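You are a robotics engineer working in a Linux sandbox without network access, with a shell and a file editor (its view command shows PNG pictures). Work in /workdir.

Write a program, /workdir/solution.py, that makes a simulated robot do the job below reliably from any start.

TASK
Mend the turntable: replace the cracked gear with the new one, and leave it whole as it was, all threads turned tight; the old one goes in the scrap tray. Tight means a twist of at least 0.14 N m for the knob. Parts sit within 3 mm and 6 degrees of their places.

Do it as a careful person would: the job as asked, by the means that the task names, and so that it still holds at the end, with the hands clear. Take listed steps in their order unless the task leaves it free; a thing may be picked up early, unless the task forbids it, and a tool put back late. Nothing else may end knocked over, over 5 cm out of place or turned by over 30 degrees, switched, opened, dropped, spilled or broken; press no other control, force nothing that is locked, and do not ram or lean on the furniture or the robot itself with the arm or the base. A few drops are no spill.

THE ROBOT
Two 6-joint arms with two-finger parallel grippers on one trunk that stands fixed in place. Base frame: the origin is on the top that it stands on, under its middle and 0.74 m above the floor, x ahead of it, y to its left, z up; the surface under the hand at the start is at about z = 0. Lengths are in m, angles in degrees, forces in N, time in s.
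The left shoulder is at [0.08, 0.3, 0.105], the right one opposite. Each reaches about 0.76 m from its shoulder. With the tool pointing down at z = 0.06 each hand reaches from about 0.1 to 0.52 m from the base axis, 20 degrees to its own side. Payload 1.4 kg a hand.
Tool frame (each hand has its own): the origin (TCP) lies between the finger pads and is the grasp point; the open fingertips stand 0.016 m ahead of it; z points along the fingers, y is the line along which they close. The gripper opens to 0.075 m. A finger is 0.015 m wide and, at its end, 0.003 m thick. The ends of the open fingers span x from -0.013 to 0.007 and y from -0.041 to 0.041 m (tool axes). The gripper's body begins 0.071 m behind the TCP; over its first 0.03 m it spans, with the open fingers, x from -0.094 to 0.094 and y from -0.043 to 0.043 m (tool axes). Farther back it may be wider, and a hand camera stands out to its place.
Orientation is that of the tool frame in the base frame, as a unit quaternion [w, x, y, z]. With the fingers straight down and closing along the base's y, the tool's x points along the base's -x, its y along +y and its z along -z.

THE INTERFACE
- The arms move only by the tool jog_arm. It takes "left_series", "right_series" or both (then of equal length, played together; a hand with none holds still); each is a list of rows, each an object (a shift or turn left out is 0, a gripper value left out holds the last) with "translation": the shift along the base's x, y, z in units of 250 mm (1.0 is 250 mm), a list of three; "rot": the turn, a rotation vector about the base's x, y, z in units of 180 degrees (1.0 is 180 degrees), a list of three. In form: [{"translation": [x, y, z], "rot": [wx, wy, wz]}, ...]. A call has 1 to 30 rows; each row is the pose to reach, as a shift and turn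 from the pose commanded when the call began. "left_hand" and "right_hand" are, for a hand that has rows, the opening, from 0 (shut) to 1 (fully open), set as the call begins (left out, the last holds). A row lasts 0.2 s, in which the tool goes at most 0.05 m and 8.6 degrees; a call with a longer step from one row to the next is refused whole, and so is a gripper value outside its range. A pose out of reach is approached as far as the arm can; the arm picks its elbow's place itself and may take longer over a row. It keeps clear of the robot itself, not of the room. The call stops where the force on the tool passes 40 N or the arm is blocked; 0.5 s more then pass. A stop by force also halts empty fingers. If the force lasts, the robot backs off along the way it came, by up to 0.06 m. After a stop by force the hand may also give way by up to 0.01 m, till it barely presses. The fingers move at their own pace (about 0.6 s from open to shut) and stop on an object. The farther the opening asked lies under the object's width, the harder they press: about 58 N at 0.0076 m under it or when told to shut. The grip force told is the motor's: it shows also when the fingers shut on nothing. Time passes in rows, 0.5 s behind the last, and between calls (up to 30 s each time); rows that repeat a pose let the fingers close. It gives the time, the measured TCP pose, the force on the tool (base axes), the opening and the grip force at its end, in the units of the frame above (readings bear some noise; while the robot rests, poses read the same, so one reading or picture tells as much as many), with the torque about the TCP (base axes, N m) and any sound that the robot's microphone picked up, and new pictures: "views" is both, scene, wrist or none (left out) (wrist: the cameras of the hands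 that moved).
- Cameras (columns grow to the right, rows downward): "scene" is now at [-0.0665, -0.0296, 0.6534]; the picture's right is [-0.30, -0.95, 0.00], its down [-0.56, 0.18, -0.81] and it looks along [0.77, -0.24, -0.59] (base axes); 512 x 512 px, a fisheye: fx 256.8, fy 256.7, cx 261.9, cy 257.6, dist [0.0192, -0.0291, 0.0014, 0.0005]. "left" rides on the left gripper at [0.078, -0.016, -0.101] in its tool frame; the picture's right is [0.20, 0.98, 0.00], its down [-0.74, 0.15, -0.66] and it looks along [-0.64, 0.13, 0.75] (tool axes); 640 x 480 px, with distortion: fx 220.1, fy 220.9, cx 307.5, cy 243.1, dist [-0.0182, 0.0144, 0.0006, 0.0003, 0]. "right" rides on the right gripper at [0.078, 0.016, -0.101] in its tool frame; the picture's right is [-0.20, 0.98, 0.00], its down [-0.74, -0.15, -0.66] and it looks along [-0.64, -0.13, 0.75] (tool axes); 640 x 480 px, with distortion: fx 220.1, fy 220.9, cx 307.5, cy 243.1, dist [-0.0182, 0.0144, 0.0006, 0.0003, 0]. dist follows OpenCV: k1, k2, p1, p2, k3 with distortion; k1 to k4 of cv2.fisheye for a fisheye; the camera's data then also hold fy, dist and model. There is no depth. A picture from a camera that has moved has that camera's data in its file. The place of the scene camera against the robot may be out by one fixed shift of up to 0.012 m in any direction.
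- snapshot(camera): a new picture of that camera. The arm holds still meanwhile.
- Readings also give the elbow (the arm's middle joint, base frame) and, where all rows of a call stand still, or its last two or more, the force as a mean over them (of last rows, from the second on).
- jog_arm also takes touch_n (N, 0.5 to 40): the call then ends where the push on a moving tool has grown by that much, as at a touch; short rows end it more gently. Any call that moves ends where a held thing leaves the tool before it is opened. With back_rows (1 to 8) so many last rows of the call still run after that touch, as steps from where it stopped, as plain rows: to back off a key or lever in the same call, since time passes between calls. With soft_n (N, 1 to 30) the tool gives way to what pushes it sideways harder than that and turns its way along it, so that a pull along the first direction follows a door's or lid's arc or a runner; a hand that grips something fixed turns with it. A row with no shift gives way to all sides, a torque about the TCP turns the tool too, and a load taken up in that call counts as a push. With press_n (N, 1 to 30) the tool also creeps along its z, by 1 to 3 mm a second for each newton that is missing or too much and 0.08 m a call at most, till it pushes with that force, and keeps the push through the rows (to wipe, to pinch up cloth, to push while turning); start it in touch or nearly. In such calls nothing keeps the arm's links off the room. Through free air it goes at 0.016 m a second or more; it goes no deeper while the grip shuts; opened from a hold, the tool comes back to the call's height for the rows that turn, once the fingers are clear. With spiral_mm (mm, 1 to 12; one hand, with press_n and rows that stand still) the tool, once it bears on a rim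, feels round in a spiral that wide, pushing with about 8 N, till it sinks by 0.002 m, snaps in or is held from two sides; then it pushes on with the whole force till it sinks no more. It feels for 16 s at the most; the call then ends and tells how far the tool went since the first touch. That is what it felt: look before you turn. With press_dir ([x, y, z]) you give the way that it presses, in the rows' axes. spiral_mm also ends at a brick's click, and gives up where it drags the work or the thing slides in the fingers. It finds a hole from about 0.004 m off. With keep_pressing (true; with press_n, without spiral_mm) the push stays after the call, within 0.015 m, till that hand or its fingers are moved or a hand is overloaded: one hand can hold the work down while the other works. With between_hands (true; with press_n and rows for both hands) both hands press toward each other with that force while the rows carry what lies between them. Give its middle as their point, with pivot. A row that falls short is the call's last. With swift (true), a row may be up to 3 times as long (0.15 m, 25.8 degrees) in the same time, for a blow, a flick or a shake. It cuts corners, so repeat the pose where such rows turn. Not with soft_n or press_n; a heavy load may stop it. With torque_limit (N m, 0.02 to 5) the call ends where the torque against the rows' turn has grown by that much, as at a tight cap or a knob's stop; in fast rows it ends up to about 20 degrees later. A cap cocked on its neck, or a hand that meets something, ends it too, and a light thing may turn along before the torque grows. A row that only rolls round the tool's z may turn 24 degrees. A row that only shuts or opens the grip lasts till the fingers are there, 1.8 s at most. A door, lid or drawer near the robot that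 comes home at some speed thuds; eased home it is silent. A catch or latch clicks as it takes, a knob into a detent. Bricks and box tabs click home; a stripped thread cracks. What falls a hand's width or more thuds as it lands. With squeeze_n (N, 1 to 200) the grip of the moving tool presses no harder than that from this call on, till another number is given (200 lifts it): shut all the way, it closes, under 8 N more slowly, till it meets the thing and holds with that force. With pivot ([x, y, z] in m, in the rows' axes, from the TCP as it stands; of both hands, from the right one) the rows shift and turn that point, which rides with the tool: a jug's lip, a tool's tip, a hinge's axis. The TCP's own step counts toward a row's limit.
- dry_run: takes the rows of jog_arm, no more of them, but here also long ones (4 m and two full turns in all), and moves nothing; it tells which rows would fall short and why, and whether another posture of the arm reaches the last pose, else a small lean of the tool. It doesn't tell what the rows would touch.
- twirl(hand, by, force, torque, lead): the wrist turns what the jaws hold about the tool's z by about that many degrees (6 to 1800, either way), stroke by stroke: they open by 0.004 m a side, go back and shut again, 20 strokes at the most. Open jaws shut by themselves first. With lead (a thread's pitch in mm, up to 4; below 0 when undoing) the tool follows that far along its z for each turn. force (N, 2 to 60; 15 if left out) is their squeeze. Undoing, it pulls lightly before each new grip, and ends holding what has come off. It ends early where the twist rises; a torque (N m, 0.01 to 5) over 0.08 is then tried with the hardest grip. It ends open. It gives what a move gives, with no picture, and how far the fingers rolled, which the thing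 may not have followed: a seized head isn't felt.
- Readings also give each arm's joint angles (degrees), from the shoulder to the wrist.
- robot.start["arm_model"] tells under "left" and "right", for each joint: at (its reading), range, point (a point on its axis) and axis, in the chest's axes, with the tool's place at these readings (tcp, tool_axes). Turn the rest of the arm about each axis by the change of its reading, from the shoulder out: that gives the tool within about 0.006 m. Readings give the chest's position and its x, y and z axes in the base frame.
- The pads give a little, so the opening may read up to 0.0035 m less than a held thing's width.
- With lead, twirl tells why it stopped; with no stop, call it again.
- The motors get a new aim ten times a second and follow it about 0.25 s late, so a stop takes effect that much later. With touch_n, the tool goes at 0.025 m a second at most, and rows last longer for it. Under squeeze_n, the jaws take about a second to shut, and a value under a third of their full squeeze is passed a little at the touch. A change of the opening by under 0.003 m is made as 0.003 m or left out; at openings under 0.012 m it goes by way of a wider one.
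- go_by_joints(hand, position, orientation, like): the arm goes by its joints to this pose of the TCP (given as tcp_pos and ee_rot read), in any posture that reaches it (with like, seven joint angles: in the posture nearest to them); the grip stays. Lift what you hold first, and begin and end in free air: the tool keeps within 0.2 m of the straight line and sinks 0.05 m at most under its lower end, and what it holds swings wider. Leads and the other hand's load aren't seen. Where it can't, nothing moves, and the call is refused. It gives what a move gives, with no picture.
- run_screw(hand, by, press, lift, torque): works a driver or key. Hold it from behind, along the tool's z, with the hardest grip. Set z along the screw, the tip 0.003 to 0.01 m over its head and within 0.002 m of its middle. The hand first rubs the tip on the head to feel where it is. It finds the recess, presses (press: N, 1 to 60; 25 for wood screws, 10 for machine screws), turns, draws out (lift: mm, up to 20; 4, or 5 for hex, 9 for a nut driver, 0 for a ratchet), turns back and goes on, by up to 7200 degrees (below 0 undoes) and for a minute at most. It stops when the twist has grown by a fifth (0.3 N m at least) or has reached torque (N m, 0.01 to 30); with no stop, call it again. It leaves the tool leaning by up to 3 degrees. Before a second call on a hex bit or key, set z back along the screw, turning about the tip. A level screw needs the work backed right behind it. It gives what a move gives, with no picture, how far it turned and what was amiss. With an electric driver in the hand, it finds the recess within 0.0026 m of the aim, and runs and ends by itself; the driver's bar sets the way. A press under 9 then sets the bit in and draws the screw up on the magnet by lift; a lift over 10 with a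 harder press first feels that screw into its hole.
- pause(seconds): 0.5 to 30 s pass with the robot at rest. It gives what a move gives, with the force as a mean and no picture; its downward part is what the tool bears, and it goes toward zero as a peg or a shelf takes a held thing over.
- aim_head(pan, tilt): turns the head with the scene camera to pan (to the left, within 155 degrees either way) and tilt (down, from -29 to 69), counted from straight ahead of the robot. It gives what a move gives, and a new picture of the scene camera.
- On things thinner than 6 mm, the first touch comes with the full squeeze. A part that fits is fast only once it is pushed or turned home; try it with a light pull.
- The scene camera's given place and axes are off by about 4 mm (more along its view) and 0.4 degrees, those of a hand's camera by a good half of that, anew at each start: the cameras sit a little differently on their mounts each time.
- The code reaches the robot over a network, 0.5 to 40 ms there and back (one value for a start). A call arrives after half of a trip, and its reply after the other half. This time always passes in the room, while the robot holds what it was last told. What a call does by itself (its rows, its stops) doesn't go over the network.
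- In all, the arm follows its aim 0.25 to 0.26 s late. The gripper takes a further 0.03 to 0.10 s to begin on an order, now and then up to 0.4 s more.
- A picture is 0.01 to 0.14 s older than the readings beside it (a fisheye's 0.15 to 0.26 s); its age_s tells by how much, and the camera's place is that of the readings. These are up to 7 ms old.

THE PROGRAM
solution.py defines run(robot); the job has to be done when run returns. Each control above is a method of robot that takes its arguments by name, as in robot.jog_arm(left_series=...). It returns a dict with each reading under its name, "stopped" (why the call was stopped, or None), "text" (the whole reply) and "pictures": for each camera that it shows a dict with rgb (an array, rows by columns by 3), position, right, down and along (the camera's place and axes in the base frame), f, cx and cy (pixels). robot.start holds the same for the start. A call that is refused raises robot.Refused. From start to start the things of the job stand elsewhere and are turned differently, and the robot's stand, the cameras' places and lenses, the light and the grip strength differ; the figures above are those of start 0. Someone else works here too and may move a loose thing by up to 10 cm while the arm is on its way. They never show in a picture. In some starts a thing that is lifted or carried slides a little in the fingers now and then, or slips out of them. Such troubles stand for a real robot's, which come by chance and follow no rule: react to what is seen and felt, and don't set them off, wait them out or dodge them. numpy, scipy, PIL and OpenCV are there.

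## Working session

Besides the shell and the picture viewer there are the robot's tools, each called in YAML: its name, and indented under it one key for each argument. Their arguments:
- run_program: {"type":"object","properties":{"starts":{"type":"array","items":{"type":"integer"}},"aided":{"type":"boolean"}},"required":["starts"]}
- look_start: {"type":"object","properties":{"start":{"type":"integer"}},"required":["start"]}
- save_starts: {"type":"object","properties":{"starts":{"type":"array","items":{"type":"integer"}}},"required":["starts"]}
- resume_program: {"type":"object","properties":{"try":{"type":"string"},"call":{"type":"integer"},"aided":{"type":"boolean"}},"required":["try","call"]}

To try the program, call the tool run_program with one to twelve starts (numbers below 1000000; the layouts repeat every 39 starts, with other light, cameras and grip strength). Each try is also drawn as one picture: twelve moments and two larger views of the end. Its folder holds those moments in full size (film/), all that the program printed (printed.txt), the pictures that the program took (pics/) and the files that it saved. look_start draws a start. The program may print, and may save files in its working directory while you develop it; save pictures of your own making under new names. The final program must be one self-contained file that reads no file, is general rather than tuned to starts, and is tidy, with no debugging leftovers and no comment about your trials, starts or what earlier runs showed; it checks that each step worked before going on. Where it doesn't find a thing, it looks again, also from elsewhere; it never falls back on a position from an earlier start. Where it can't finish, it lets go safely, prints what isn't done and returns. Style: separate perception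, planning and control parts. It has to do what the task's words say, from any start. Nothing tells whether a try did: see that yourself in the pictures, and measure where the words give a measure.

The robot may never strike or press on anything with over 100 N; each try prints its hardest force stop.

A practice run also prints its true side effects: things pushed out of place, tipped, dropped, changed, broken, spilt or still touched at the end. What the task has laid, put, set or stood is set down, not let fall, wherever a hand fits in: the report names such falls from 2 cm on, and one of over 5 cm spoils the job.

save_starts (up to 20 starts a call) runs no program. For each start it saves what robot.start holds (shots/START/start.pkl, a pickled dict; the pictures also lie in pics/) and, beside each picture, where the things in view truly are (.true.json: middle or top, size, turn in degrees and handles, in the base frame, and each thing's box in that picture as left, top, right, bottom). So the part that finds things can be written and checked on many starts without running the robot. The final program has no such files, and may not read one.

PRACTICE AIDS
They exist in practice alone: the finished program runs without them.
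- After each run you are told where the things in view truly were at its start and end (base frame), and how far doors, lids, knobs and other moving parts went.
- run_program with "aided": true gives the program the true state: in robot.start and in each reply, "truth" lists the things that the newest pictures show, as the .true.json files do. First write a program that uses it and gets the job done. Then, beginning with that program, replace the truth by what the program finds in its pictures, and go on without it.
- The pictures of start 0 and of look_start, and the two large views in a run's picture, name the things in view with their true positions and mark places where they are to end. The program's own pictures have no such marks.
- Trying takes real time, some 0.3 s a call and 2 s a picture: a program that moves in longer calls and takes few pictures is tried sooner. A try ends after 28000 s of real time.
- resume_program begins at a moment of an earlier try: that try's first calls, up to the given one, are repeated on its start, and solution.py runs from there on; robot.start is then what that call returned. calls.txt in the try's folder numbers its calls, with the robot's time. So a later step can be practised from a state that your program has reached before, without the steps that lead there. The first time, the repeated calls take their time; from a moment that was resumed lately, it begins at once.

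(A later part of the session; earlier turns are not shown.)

View /workdir/view/a.png

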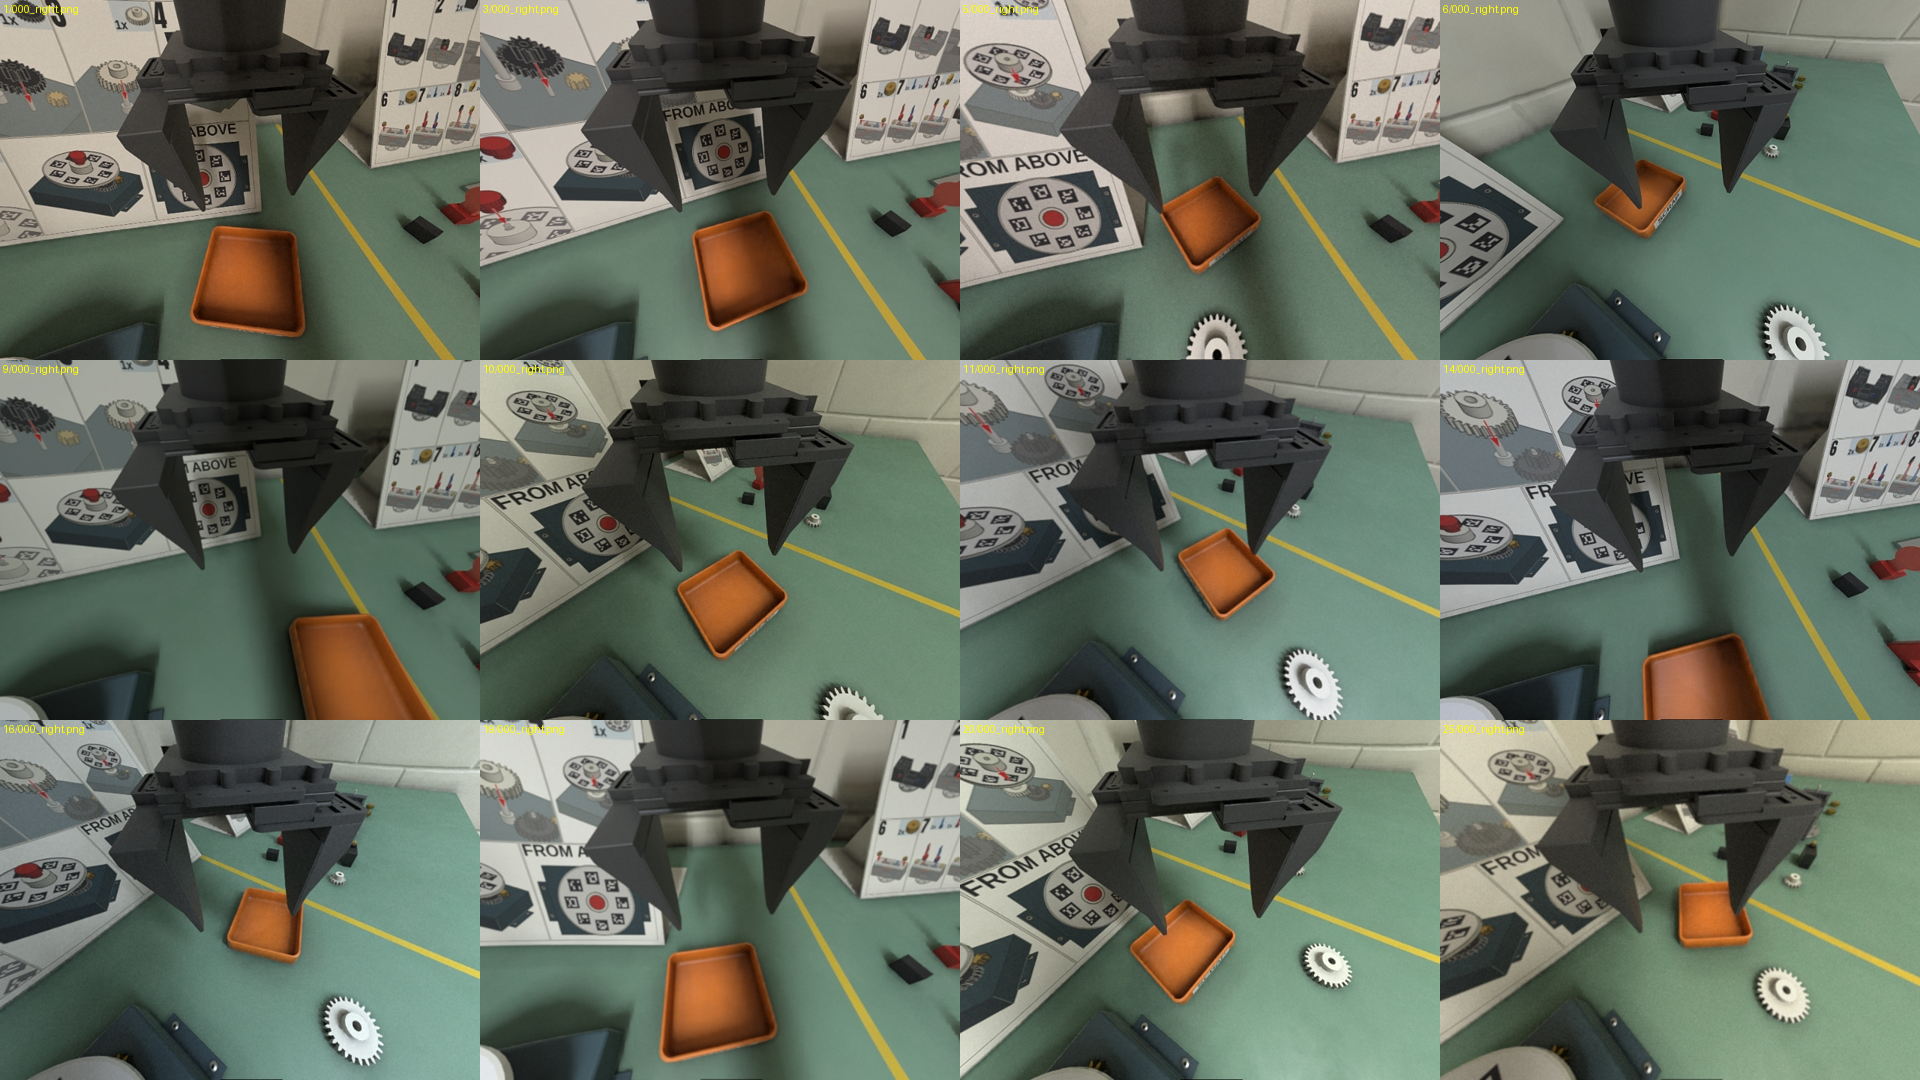

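```bash
cd /workdir; ls; ls src tools; wc -l src/*.py tools/*.py; cat src/10_head.py src/20_geom.py src/30_camera.py
```

```text
__pycache__
pics
resume.txt
runs
shots
solution.py
src
start0
tools
view
src:
10_head.py
20_geom.py
30_camera.py
32_platter.py
50_arm.py
60_control.py

tools:
cal.pkl
cam.py
dev.py
errfit.py
kin.py
mk.sh
off.py
pat.py
plat.py
sheet.py
summary.py
x1.py
x2.py
x3.py
x4.py
xlib.py
   16 src/10_head.py
   81 src/20_geom.py
   67 src/30_camera.py
   48 src/32_platter.py
   82 src/50_arm.py
   59 src/60_control.py
   30 tools/cam.py
   42 tools/dev.py
   31 tools/errfit.py
   39 tools/kin.py
   23 tools/off.py
   26 tools/pat.py
   67 tools/plat.py
   18 tools/sheet.py
   13 tools/summary.py
   18 tools/x1.py
   12 tools/x2.py
   88 tools/x3.py
   20 tools/x4.py
   33 tools/xlib.py
  813 total
"""Replace the cracked gear of the marker turntable."""
import cv2
import numpy as np
from scipy import ndimage
from scipy.optimize import least_squares
from scipy.spatial.transform import Rotation

KNOB_TOP = 0.109
PLATTER_TOP = 0.0725
MARKER_RING, MARKER_SIDE = 0.0484, 0.0237
MARKER_CODES = (
    "01110 10010 10010 11101 10010", "10010 10010 00001 00001 10010",
    "11101 10010 10010 10010 11101", "00001 10010 00001 11101 11101",
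    "01110 11101 10010 01110 00001", "10010 11101 00001 10010 00001",
    "11101 11101 10010 00001 00001", "00001 01110 00001 01110 10010")
TIP = 0.016


# ---------------------------------------------------------------- geometry

UP = np.array([0.0, 0.0, 1.0])
FINGERS_DOWN = np.diag([-1.0, 1.0, -1.0])


def turn(vector):
    """Rotation matrix of a rotation vector given in degrees."""
    return cv2.Rodrigues(np.radians(np.asarray(vector, float)))[0]


def turn_vector(matrix):
    return np.degrees(Rotation.from_matrix(matrix).as_rotvec())


def wrap(angle, period=360.0):
    return (angle + period / 2) % period - period / 2


def direction(angle):
    """Level unit vectors at these headings."""
    a = np.radians(angle)
    return np.stack([np.cos(a), np.sin(a), 0 * a], -1)


def heading(vector):
    return float(np.degrees(np.arctan2(vector[1], vector[0])))


def at_height(point, z):
    return np.array([point[0], point[1], z], float)


class Pose:
    """A rigid frame: origin p and axes R."""

    def __init__(self, p=(0, 0, 0), R=None):
        self.p = np.array(p, float)
        self.R = np.eye(3) if R is None else np.array(R, float)

    def __matmul__(self, other):
        return Pose(self.p + self.R @ other.p, self.R @ other.R)

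    def inverse(self):
        return Pose(-self.R.T @ self.p, self.R.T)

    def apply(self, points):
        return np.asarray(points, float) @ self.R.T + self.p

    def shifted(self, shift):
        return Pose(self.p + shift, self.R)

    def turned(self, vector):
        return Pose(self.p, turn(vector) @ self.R)

    def towards(self, other, share):
        return Pose(self.p + share * (other.p - self.p),
                    turn(share * turn_vector(other.R @ self.R.T)) @ self.R)

    @property
    def yaw(self):
        return heading([self.R[0, 0] + self.R[1, 1], self.R[1, 0] - self.R[0, 1]])

    @property
    def tilt(self):
        return float(np.degrees(np.arccos(np.clip(self.R[2, 2], -1, 1))))


def level(point, yaw=0.0):
    return Pose(point, turn(UP * yaw))


def fingers_down(point, yaw, lean=0.0):
    """Tool pose with the camera looking along the heading yaw; lean tips the fingers that way."""
    return Pose(point, turn(UP * yaw) @ turn([0, -lean, 0]) @ FINGERS_DOWN)


def tool_yaw(tool):
    return Pose(R=tool.R @ FINGERS_DOWN).yaw


# -------------------------------------------------------------- perception

class View:
    """A picture with its lens and the pose of its camera."""

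    def __init__(self, picture):
        self.rgb = np.ascontiguousarray(picture["rgb"], np.uint8)
        self.grey = cv2.cvtColor(self.rgb, cv2.COLOR_RGB2GRAY).astype(np.float32)
        axes = np.array([picture["right"], picture["down"], picture["along"]], float).T
        self.told = Pose(picture["position"], Rotation.from_matrix(axes).as_matrix())
        self.pose = self.told
        self.focal = np.array([picture["f"], picture.get("fy", picture["f"])], float)
        self.centre = np.array([picture["cx"], picture["cy"]], float)
        self.dist = np.array(picture["dist"], float)
        self.fisheye = picture.get("model") == "fisheye"

    def project(self, points):
        """Pixels of points in the base frame; what lies behind the lens falls outside the picture."""
        x, y, z = np.moveaxis((np.asarray(points, float) - self.pose.p) @ self.pose.R, -1, 0)
        k = self.dist
        if self.fisheye:
            r = np.maximum(np.hypot(x, y), 1e-12)
            t = np.minimum(np.arctan2(r, z), 1.5)
            gain = t * (1 + k[0] * t ** 2 + k[1] * t ** 4 + k[2] * t ** 6 + k[3] * t ** 8) / r
            u, v = x * gain, y * gain
        else:
            z = np.maximum(z, 0.3 * np.hypot(x, y) + 1e-9)
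            x, y = x / z, y / z
            r2 = x * x + y * y
            gain = 1 + k[0] * r2 + k[1] * r2 ** 2 + k[4] * r2 ** 3
            u = x * gain + 2 * k[2] * x * y + k[3] * (r2 + 2 * x * x)
            v = y * gain + k[2] * (r2 + 2 * y * y) + 2 * k[3] * x * y
        return np.stack([u, v], -1) * self.focal + self.centre

    def rays(self, pixels):
        lens = np.array([[self.focal[0], 0, self.centre[0]], [0, self.focal[1], self.centre[1]], [0, 0, 1]])
        undo = cv2.fisheye.undistortPoints if self.fisheye else cv2.undistortPoints
        flat = undo(np.asarray(pixels, float).reshape(-1, 1, 2), lens, self.dist).reshape(-1, 2)
        rays = np.c_[flat, np.ones(len(flat))] @ self.pose.R.T
        return rays / np.linalg.norm(rays, axis=1, keepdims=True)

    def on_level(self, pixels, z):
        rays = self.rays(pixels)
        return self.pose.p + rays * ((z - self.pose.p[2]) / rays[:, 2])[:, None]

    def sample(self, image, points):
        """Values of an image at the pixels of a two-dimensional array of points."""
        pixels = self.project(points).astype(np.float32)
        return cv2.remap(image, pixels[..., 0], pixels[..., 1], cv2.INTER_CUBIC)


def plane_grid(frame, half, step):
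    """Points of a square grid in the x-y plane of a frame; rows follow x, columns y."""
    n = int(round(half / step))
    x, y = np.mgrid[-n:n + 1, -n:n + 1] * step
    return frame.apply(np.stack([x, y, 0 * x], -1))


def peak(scores):
    """Value of the highest score and its offset from the middle of the array, to a part of a cell."""
    i, j = np.unravel_index(np.argmax(scores), scores.shape)
    if not (0 < i < scores.shape[0] - 1 and 0 < j < scores.shape[1] - 1):
        return -1.0, np.zeros(2)
    fine = [0.5 * (a - c) / (a - 2 * b + c - 1e-9) for a, b, c in (scores[i - 1:i + 2, j], scores[i, j - 1:j + 2])]
    return float(scores[i, j]), np.array([i, j]) + fine - (np.array(scores.shape) - 1) / 2
```

```bash
cd /workdir; cat src/32_platter.py src/50_arm.py src/60_control.py
```

```text
MARKER_CENTRES = direction(45.0 * np.arange(8)) * MARKER_RING
MARKER_BITS = np.array([np.pad([[int(bit) for bit in row] for row in code.split()], 1) for code in MARKER_CODES], float)


def marker_template(index, step, blur):
    n = int((MARKER_SIDE / 2 + 0.002) / step)
    cell = np.floor((np.arange(-4 * n - 2, 4 * n + 3) * step / 4 / MARKER_SIDE + 0.5) * 7).astype(int)
    cell = np.clip(cell, -1, 7) + 1
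    sharp = np.pad(MARKER_BITS[index], 1, constant_values=1)[cell][:, cell]
    return ndimage.gaussian_filter(sharp, 4 * blur / step)[2::4, 2::4].astype(np.float32)


def match_markers(view, platter, step, search, blur, least):
    """Indices and pixels of the markers that lie near where this platter pose puts them."""
    indices, pixels = [], []
    for index, centre in enumerate(MARKER_CENTRES):
        template = marker_template(index, step, blur)
        grid = plane_grid(platter @ Pose(centre), (len(template) // 2) * step + search, step)
        score, offset = peak(cv2.matchTemplate(view.sample(view.grey, grid), template, cv2.TM_CCOEFF_NORMED))
        if score > least:
            indices.append(index)
            pixels.append(view.project(platter.apply(centre + np.r_[offset * step, 0])))
    return indices, np.array(pixels)


def fit_markers(view, platter, indices, pixels):
    def moved(x):
        return platter.shifted(x[:3] * 1e-3).turned(x[3:])

    def misfit(x):
        return np.r_[(view.project(moved(x).apply(MARKER_CENTRES[indices])) - pixels).ravel(), 0.005 * x[3:]]

    fit = least_squares(misfit, np.zeros(6), loss="soft_l1", f_scale=0.3)
    return moved(fit.x), np.abs(fit.fun[:-3]).max()


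def track_platter(view, guess, search=0.03, markers=5):
    """Pose of the platter's marked face from a guess that is right within the search distance."""
    platter, error = guess, np.inf
    for step, reach, blur, least in ((0.001, search, 0.0012, 0.6), (0.0005, 0.005, 0.0007, 0.75),
                                     (0.0004, 0.002, 0.0006, 0.85), (0.0004, 0.002, 0.0006, 0.85)):
        indices, pixels = match_markers(view, platter, step, reach, blur, least)
        if len(indices) < 4:
            return None
        platter, error = fit_markers(view, platter, indices, pixels)
    return platter if len(indices) >= markers and error < 0.5 else None


# ------------------------------------------------------------ arm geometry

JOINTS = [0, 1, 3, 4, 5, 6]


class ArmModel:
    """Kinematics of one arm, with the errors of its joint readings and of its camera mount."""

    def __init__(self, start, side):
        model = start["arm_model"][side]
        chest = Pose(start["chest position"], np.array(start["chest axes"]).T)
        self.home = np.array(model["at"])[JOINTS]
        self.limits = np.array(model["range"])[JOINTS]
        self.points = chest.apply(np.array(model["point"])[JOINTS])
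        axes = np.array(model["axis"])[JOINTS] @ chest.R.T
        self.axes = axes / np.linalg.norm(axes, axis=1, keepdims=True)
        self.home_tool = chest @ Pose(model["tcp"], Rotation.from_matrix(np.array(model["tool_axes"]).T).as_matrix())
        self.foot = at_height(self.points[0], 0)
        self.told_mount = self.home_tool.inverse() @ View(start["pictures"][side]).told
        self.offsets = np.zeros(6)
        self.mount_error = Pose()

    @property
    def mount(self):
        return self.told_mount @ self.mount_error

    def links(self, joints):
        frames = [Pose()]
        for point, axis, angle in zip(self.points, self.axes, joints - self.home):
            R = turn(axis * angle)
            frames.append(frames[-1] @ Pose(point - R @ point, R))
        return frames

    def forward(self, joints):
        return self.links(joints)[-1] @ self.home_tool

    def error(self, joints):
        """The motion that takes a pose of the hand as it is read to where it truly is."""
        return self.links(joints + self.offsets)[-1] @ self.links(joints)[-1].inverse()

    def solve(self, tool):
        """Joint readings that truly bring the tool to a pose, and how far they stay inside their ranges."""
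        azimuth = heading(tool.p - self.foot)
        joints = self.home.copy()
        joints[0] += (azimuth - heading(self.home_tool.p - self.foot)) * self.axes[0, 2]
        joints[1:4] = 10, 105, 65
        joints[5] += wrap(tool_yaw(tool) - azimuth) * self.axes[5, 2]
        for _ in range(25):
            frames = self.links(joints + self.offsets)
            now = frames[-1] @ self.home_tool
            miss = np.r_[tool.p - now.p, np.radians(turn_vector(tool.R @ now.R.T))]
            if np.abs(miss).max() < 1e-5:
                return joints, np.minimum(joints - self.limits[:, 0], self.limits[:, 1] - joints).min()
            axes = np.array([frame.R @ axis for frame, axis in zip(frames, self.axes)])
            arms = now.p - np.array([frame.apply(point) for frame, point in zip(frames, self.points)])
            step = np.degrees(np.linalg.lstsq(np.c_[np.cross(axes, arms), axes].T, miss, rcond=1e-4)[0])
            joints += step * min(1.0, 25 / np.abs(step).max())
        return joints, -90.0

    def as_read(self, tool):
        """The pose that is read when the tool truly stands at this one."""
        joints, slack = self.solve(tool)
        return self.forward(joints) if slack > -90 else tool

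    def calibrate(self, sightings, platter):
        """Fit the errors, and the place of the level platter, to its poses as the camera saw them."""
        def apply(x):
            self.offsets = x[:6]
            self.mount_error = Pose(x[6:9] * 1e-3, turn(x[9:12]))
            return level(platter.p + np.r_[x[12:14], 0] * 1e-3, platter.yaw + x[14])

        def misfit(x):
            frame = apply(x)
            rows = [x[:12] / [0.7, 1, 1, 1.5, 3, 3, 3, 3, 3, 0.25, 0.25, 0.25]]
            for joints, told, seen in sightings:
                modelled, measured = self.error(joints) @ told @ self.mount_error, frame @ seen.inverse()
                rows += [(modelled.p - measured.p) / 0.0004, turn_vector(modelled.R @ measured.R.T) / 0.12]
            return np.concatenate(rows)

        return apply(least_squares(misfit, np.zeros(15), loss="soft_l1", f_scale=2.5).x)


# ----------------------------------------------------------------- control

class Hand:
    """Moves one hand by true poses and takes its pictures."""

    def __init__(self, robot, side):
        self.robot, self.side = robot, side
        self.model = ArmModel(robot.start, side)
        self.reply = robot.start
        self.aim = self.read

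    @property
    def joints(self):
        return np.array(self.reply[self.side + "_joint angles"])[JOINTS]

    @property
    def read(self):
        w, x, y, z = self.reply[self.side + "_ee_rot"]
        return Pose(self.reply[self.side + "_tcp_pos"], Rotation.from_quat([x, y, z, w]).as_matrix())

    @property
    def tool(self):
        return self.model.error(self.joints) @ self.read

    @property
    def width(self):
        return self.reply[self.side + "_width"]

    def jog(self, poses, opening=None, **options):
        """Play rows through these poses, given as the arm reads them."""
        rows = [{"translation": ((pose.p - self.aim.p) / 0.25).tolist(),
                 "rot": (turn_vector(pose.R @ self.aim.R.T) / 180).tolist()} for pose in poses]
        if opening is not None:
            options[self.side + "_hand"] = opening
        self.reply = self.robot.jog_arm(**{self.side + "_series": rows}, **options)
        done = not self.reply["stopped"] and not any("out of reach" in key for key in self.reply)
        self.aim = poses[-1] if done else self.nearest([self.aim] + poses)
        return done

    def nearest(self, poses):
        """The pose on a path that the tool has got to."""
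        read = self.read
        path = [a.towards(b, share) for a, b in zip(poses, poses[1:]) for share in np.linspace(0, 1, 41)]
        return min(path, key=lambda pose: np.hypot(np.linalg.norm(pose.p - read.p) / 0.001,
                                                   np.linalg.norm(turn_vector(pose.R @ read.R.T))))

    def move(self, goal, step=0.025, hold=1, **options):
        start, goal = self.aim, self.model.as_read(goal)
        count = int(max(1, np.ceil(np.linalg.norm(goal.p - start.p) / step),
                        np.ceil(np.linalg.norm(turn_vector(goal.R @ start.R.T)) / 7.5)))
        poses = [start.towards(goal, (i + 1) / count) for i in range(count)] + [goal] * hold
        return all(self.jog(poses[i:i + 30], **options) for i in range(0, len(poses), 30))

    def look(self):
        view = View(self.robot.snapshot(camera=self.side)["pictures"][self.side])
        view.pose = self.model.error(self.joints) @ view.told @ self.model.mount_error
        return view
```

```bash
cd /workdir; cat tools/dev.py tools/mk.sh tools/x3.py tools/off.py tools/sheet.py; cat /tmp/a.py
```

```text
# ======================= development harness
import pickle as _pickle, time as _time
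np.set_printoptions(precision=4,suppress=True,linewidth=200)
_LOG=[]; _F=open('dev.txt','w')
_QUIET=False
def say(*a):
    if not _QUIET: print(*a,file=_F,flush=True)
def fmt(T): return '[%.1f %.1f %.1f | %.1f %.1f %.1f]'%(*(T.p*1e3),*Rotation.from_matrix(T.R@(FINGERS_DOWN if T.R[2,2]<0 else np.eye(3))).as_euler('ZYX',degrees=True))
_BORING=('time','left_','right_','chest','head pan','left joints allow','right joints allow')
class Tap:
    def __init__(s,robot):
        s._r=robot; s.start=robot.start; s.Refused=robot.Refused; s.n=0; s.side='right'; s.old=[]
        if robot.start.get('time',1)>0:
            t,n=open('/workdir/resume.txt').read().split()
            s.old=_pickle.load(open('/workdir/runs/%s/log.pkl'%t,'rb'))[:int(n)+1]; s.start=s.old[0][2]
        _LOG.append(('start',{},s.start)); s.truth=s.start.get('truth')
    def __getattr__(s,name):
        f=getattr(s._r,name)
        def g(**kw):
            global _QUIET
            _QUIET=s.n+1<len(s.old)-1
            if s.n+1<len(s.old):
                assert s.old[s.n+1][0]==name,(s.n,name,s.old[s.n+1][0]); r=s.old[s.n+1][2]
            else: r=f(**kw)
            s.n+=1; _LOG.append((name,kw,r)); s.truth=r.get('truth',s.truth)
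            for sd in('left','right'):
                if sd+'_series' in kw or kw.get('hand')==sd: s.side=sd
            sd=s.side
            if sd+'_tcp_pos' in r:
                w,x,y,z=r[sd+'_ee_rot']
                extra=[l.replace('the force on the tool changed by as much as was asked','TOUCH').replace("the commanded pose now lies on the row's line, as far along as the tool got",'aim on line').replace(' (%s hand)'%sd,'') for l in r['text'].split('\n') if not l.startswith(_BORING) and not l.startswith('truth')]
                say('  #%d %s t=%.1f'%(s.n,name,r['time']),' '.join('%s=%s'%(k.replace(sd+'_',''),len(v) if 'series' in k else (round(v,3) if isinstance(v,float) else v)) for k,v in kw.items()),fmt(Pose(r[sd+'_tcp_pos'],Rotation.from_quat([x,y,z,w]).as_matrix())),'F',r[sd+'_contact_force'],'Mz',r[sd+'_moment'][2],'w %.1f'%(r[sd+'_width']*1e3),r[sd+'_gripper_force'],*extra)
            elif name!='snapshot': say('  #%d %s'%(s.n,name),r['text'][:300])
            return r
        return g
    def thing(s,name):
        for t in s.truth or []:
            if t['name']==name and 'centre' in t: return t
def _save():
    _pickle.dump(_LOG,open('log.pkl','wb'))
#!/bin/bash
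cd /workdir; cat src/*.py tools/dev.py "$@" > solution.py; python3 -m py_compile solution.py
def rr(hand,tag): say(tag,'true',fmt(hand.tool),'aim-read',fmt(Pose(hand.aim.p-hand.read.p,hand.aim.R@hand.read.R.T)))
def calib(robot):
    T=robot.thing('marker platter'); P=np.array(T['centre']); side='left' if P[1]>0.1 else 'right'
    h=Hand(robot,side); az=heading(P-h.model.foot)
    platter=level(at_height(P,PLATTER_TOP),T['yaw']+90)
    h.move(fingers_down(h.model.foot+direction(0)*0.28+UP*0.16,0))
    S=[]
    for dr,z,yaw,lean in [(0,.16,0,0),(0,.15,70,0),(0.02,.2,0,15),(0,.15,-70,0),(0.0,.135,0,0)]:
        h.move(fingers_down(at_height(platter.p+direction(az)*dr,z),az+yaw,lean),hold=2)
        v=h.look(); p=track_platter(v,platter)
        if p is None: say('none'); continue
        S.append((h.joints,v.told,v.pose.inverse()@p)); platter=h.model.calibrate(S,platter)
        say('cal',h.model.offsets.round(2),h.model.mount_error.p*1e3,fmt(platter))
    return h,platter,az
def seen(h,platter,tag):
    v=h.look(); p=track_platter(v,platter,0.01,4)
    if p is None: say(tag,'no platter'); return
    say(tag,'platter seen',fmt(p),'tool by model',fmt(h.tool),'tool by eye',fmt(platter@p.inverse()@h.tool))
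    return p
def settle(h,goal,n=4):
    g=h.model.as_read(goal)
    for i in range(n):
        d=g.p-h.read.p; r=turn_vector(g.R@h.read.R.T)
        say('  settle',d*1e3,r.round(2))
        if np.linalg.norm(d)<0.0004 and np.linalg.norm(r)<0.3: break
        h.jog([h.aim.shifted(d).turned(r)]*2)
def main(robot):
    h,platter,az=calib(robot)
    g=fingers_down(at_height(platter.p,0.135),az)
    h.move(g,opening=0.0,hold=3); settle(h,g); seen(h,platter,'above')
    h.move(fingers_down(at_height(platter.p,0.115),az),step=0.002,touch_n=5,hold=0); rr(h,'touch'); seen(h,platter,'touch')
    h.jog([h.aim]*2); rr(h,'zero')
    h.jog([h.aim.shifted(UP*0.015)]*2); rr(h,'up15'); h.aim=h.read
    h.move(g,opening=0.7,hold=3); rr(h,'open')
    g=fingers_down(at_height(platter.p,0.111),az)
    h.move(g,step=0.01); settle(h,g); seen(h,platter,'around')
    z=0.111
    def arc(y0,y1,z0,z1,**kw):
        n=int(np.ceil(abs(y1-y0)/7.5))
        h.jog([h.model.as_read(fingers_down(at_height(platter.p,z0+(z1-z0)*(i+1)/n),az+y0+(y1-y0)*(i+1)/n)) for i in range(n)],**kw)
    arc(0,-90,z,z)
    for i in range(8):
        h.jog([h.aim]*3,opening=0.0); rr(h,'shut')
        arc(-90,0,z,z+0.0003); rr(h,'half')
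        arc(0,90,z+0.0003,z+0.0006); rr(h,'turned')
        z0=h.tool.p[2]
        h.jog([h.aim.shifted(UP*0.002),h.aim.shifted(UP*0.004),h.aim.shifted(UP*0.004)]); rr(h,'pull'); seen(h,platter,'pull'); say(robot.thing('knob'))
        if h.tool.p[2]-z0>0.0025: break
        h.jog([h.aim.shifted(-UP*0.004)]*2)
        h.jog([h.aim]*2,opening=0.6)
        z=robot.thing('knob')['centre'][2]+0.013
        arc(90,-90,z,z)
    def sarc(y0,y1,z0,z1,da=20,**kw):
        n=int(np.ceil(abs(y1-y0)/da))
        P=[h.model.as_read(fingers_down(at_height(platter.p,z0+(z1-z0)*(i+1)/n),az+y0+(y1-y0)*(i+1)/n)) for i in range(n)]
        h.jog(P+P[-1:],swift=True,**kw)
    z=0.113
    sarc(-90,-91,z,z)
    for i in range(16):
        h.jog([h.aim],opening=0.0)
        sarc(-90,90,z,z+0.0005); 
        z0=h.tool.p[2]
        h.jog([h.aim.shifted(UP*0.005)]*2); dz=h.tool.p[2]-z0; h.look(); k=robot.thing('knob'); say('>',i,'dz %.1f'%(dz*1e3),k['centre'],k['yaw'],k['tilt'],fmt(h.tool))
        if dz>0.003: break
        h.jog([h.aim.shifted(-UP*0.005)],opening=0.6)
        z+=0.0005
        sarc(90,-90,z,z)
    h.move(h.tool.shifted(UP*0.02),step=0.005); seen(h,platter,'> lifted'); say('>',robot.thing('knob'))
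    h.move(fingers_down(at_height(platter.p-direction(az)*0.05,0.135),az)); h.look()
    h.move(fingers_down(at_height(platter.p+direction(az+90)*0.04,0.135),az)); h.look()
    def tr(n): k=robot.thing(n); say('>',n,k and (k['centre'],k['yaw'],k['tilt']),fmt(h.tool))
    def lower(z,n=5,step=0.004):
        a=h.aim; t=h.tool; h.move(fingers_down(at_height(t.p,z),tool_yaw(t)),step=step,touch_n=n,hold=0)
    K=np.array([0.15,-0.15,0])
    h.move(fingers_down(K+UP*0.135,25)); h.move(fingers_down(K+UP*0.035,25)); h.look(); tr('knob')
    lower(0.015); h.look(); tr('knob'); h.jog([h.aim],opening=0.6); h.move(fingers_down(K+UP*0.06,25)); h.look(); tr('knob')
    h.move(fingers_down(K+UP*0.13,25),opening=0.85); h.move(fingers_down(at_height(platter.p,0.13),az)); seen(h,platter,'> above')
    h.move(fingers_down(at_height(platter.p,0.0915),az),step=0.015); h.jog([h.aim],opening=0.0); seen(h,platter,'> grip')
    for z in (0.10,0.11,0.12,0.135):
        h.move(fingers_down(at_height(platter.p,z),az),step=0.005); seen(h,platter.shifted(UP*(z-0.0915)),'> lift'); tr('marker platter')
    Q=np.array([0.11,-0.02,0])
    h.move(fingers_down(Q+UP*0.135,az)); h.look(); h.move(fingers_down(Q+UP*0.04,az)); h.look(); tr('marker platter')
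    lower(0.015); h.look(); tr('marker platter'); h.jog([h.aim],opening=0.85); h.move(fingers_down(Q+UP*0.13,az)); h.look(); tr('marker platter')
    for d,z,y in ((0,0.15,0),(0,0.12,0),(0,0.12,-70),(0,0.12,70),(-0.04,0.10,0)):
        h.move(fingers_down(at_height(platter.p+direction(az)*d,z),az+y)); h.look(); tr('cracked gear')
def run(robot):
    try: main(Tap(robot))
    finally: _save()
import glob,pickle,sys,os,json
_src=''.join(open(f).read() for f in sorted(glob.glob('/workdir/src/*.py')))
exec(compile(_src,'src','exec'))
from PIL import Image
np.set_printoptions(precision=4,suppress=True,linewidth=200)
def fmt(T): return '[%.1f %.1f %.1f | %.1f %.1f %.1f]'%(*(T.p*1e3),*Rotation.from_matrix(T.R@(FINGERS_DOWN if T.R[2,2]<0 else np.eye(3))).as_euler('ZYX',degrees=True))
def load(run): return pickle.load(open(f'/workdir/runs/{run}/log.pkl','rb'))
def shot(s): return pickle.load(open(f'/workdir/shots/{s}/start.pkl','rb'))
def truth(s):
    th={}
    for c in ('scene','left','right'):
        for t in json.load(open(f'/workdir/shots/{s}/pics/000_{c}.true.json'))['things']:
            if 'centre' in t and (t['name']!='leaflet' or 'leaflet' not in th or abs(t['centre'][1]-th['marker platter']['centre'][1])<abs(th['leaflet']['centre'][1]-th['marker platter']['centre'][1])): th[t['name']]=t
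    return th
STARTS=[s for s in range(39) if s not in(7,8)]
def show(rows,name='a'):
    W=max(sum(i.shape[1] for i in r) for r in rows)
    out=[]
    for r in rows:
        H=max(i.shape[0] for i in r); r=[np.pad(i if i.ndim==3 else np.dstack([i]*3),((0,H-i.shape[0]),(0,0),(0,0))) for i in r]
        x=np.hstack(r); out.append(np.pad(x,((0,0),(0,W-x.shape[1]),(0,0))))
    Image.fromarray(np.clip(np.vstack(out),0,255).astype(np.uint8)).save(f'/workdir/view/{name}.png')
def top(v,frame,half,step): return v.sample(v.rgb,plane_grid(frame,half,step))[::-1,::-1].copy()
import sys,glob
from PIL import Image,ImageDraw
# usage: sheet.py out cols scale [crop l,t,r,b] files...
out,cols,scale=sys.argv[1],int(sys.argv[2]),float(sys.argv[3])
fs=sys.argv[4:];crop=None;rot=False
if fs[0]=='rot': rot=True;fs=fs[1:]
if ',' in fs[0]: crop=tuple(int(x) for x in fs[0].split(','));fs=fs[1:]
ims=[]
for f in fs:
    im=Image.open(f).convert('RGB')
    if crop: im=im.crop(crop)
    if rot: im=im.rotate(180)
    im=im.resize((int(im.width*scale),int(im.height*scale)),Image.BICUBIC)
    ImageDraw.Draw(im).text((3,3),'/'.join(f.split('/')[-3::2]),fill=(255,255,0));ims.append(im)
w=max(i.width for i in ims);h=max(i.height for i in ims)
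S=Image.new('RGB',(w*cols,h*((len(ims)+cols-1)//cols)))
for i,im in enumerate(ims): S.paste(im,((i%cols)*w,(i//cols)*h))
S.save(out)
exec(open('/workdir/tools/off.py').read())
L=load('010_start0'); m=ArmModel(L[0][2],'right'); platter=level([0.277,-0.1,PLATTER_TOP],0); S=[]
def view(i):
    j=i
    while 'right_joint angles' not in L[j][2]: j-=1
    q=np.array(L[j][2]['right_joint angles'])[JOINTS]; v=View(L[i][2]['pictures']['right']); v.pose=m.error(q)@v.told@m.mount_error; return v,q
for i in (3,5,7,9,11):
    v,q=view(i); p=track_platter(v,platter); S.append((q,v.told,v.pose.inverse()@p)); platter=m.calibrate(S,platter)
snaps=[i for i,l in enumerate(L) if l[0]=='snapshot']
def grid(im,half,step):
    n=im.shape[0]//2
    for k in range(-10,11):
        x=int(round(n+k*0.01/step))
        if 0<=x<im.shape[0]: im[x,::4]=(255,255,0) if k else (255,0,0); im[::4,x]=(255,255,0) if k else (255,0,0)
    return im
if __name__=='__main__':
  show([[grid(top(view(i)[0],Pose(at_height(platter.p,z),platter.R),0.1,0.0003),0.1,0.0003) for i,z in ((snaps[-5],0.036),(snaps[-3],0.036),(snaps[-2],0.002))],
      [grid(top(View(shot(s)['pictures']['scene']),Pose([0.25,y,0]),0.4,0.0012),4,0.00012) for s,y in((3,-0.2),(31,-0.2),(32,0.3))]])
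```

```bash
cd /workdir; ls runs; ls shots/0 shots/0/pics; cat shots/0/pics/000_scene.true.json | head -c 2500; python3 /tmp/a.py
```

```text
003_start0
004_start0
004_start2
004_start32
004_start4
005_start0
006_start0
007_start0
008_start0
009_start0
010_start0
shots/0:
pics
start.pkl

shots/0/pics:
000_left.json
000_left.png
000_left.true.json
000_right.json
000_right.png
000_right.true.json
000_scene.json
000_scene.png
000_scene.true.json
{"time_s": 0.0, "things": [{"name": "new gear", "centre": [0.26, -0.348, 0.01], "size": [0.056, 0.056, 0.02], "yaw": -39.0, "tilt": 0, "foot_top_z": [0.0, 0.02], "box": [323, 343, 344, 361]}, {"name": "marker platter", "centre": [0.277, -0.1, 0.077], "size": [0.144, 0.14, 0.021], "yaw": -90.0, "tilt": 0, "foot_top_z": [0.066, 0.087], "box": [220, 337, 278, 385]}, {"name": "knob", "centre": [0.277, -0.1, 0.098], "size": [0.03, 0.03, 0.021], "yaw": -90.0, "tilt": 0, "foot_top_z": [0.088, 0.109], "box": [243, 347, 256, 360]}, {"name": "scrap tray", "top": [0.406, -0.295, 0.004], "size": [0.104, 0.094], "yaw": -112.0}, {"name": "scrap tray", "centre": [0.406, -0.295, 0.014], "size": [0.11, 0.1, 0.028], "yaw": -112.0, "tilt": 0, "foot_top_z": [0.0, 0.028], "box": [281, 305, 317, 335]}, {"name": "rubber pad", "centre": [0.367, -0.535, 0.012], "size": [0.016, 0.027, 0.024], "yaw": -75.0, "tilt": 0, "foot_top_z": [0.0, 0.024]}, {"name": "leaflet", "centre": [0.517, 0.008, 0.133], "size": [0.42, 0.193, 0.265], "yaw": -95.0, "tilt": 0, "foot_top_z": [0.0, 0.265], "box": [118, 234, 268, 355]}, {"name": "toothed rack", "centre": [0.282, -0.576, 0.017], "size": [0.1, 0.036, 0.034], "yaw": -85.0, "tilt": 0, "foot_top_z": [0.0, 0.034], "box": [379, 319, 400, 334]}, {"name": "pinion", "centre": [0.217, -0.54, 0.009], "size": [0.032, 0.031, 0.018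], "yaw": 0.0, "tilt": 0, "foot_top_z": [0.0, 0.018], "box": [384, 337, 395, 348]}, {"name": "gripper finger", "centre": [0.377, -0.615, 0.043], "size": [0.022, 0.034, 0.086], "yaw": -100.0, "tilt": 0, "foot_top_z": [0.0, 0.086]}, {"name": "servo", "centre": [0.215, -0.62, 0.025], "size": [0.04, 0.02, 0.049], "yaw": -78.0, "tilt": 0, "foot_top_z": [0.0, 0.049], "box": [401, 324, 416, 341]}]}
```

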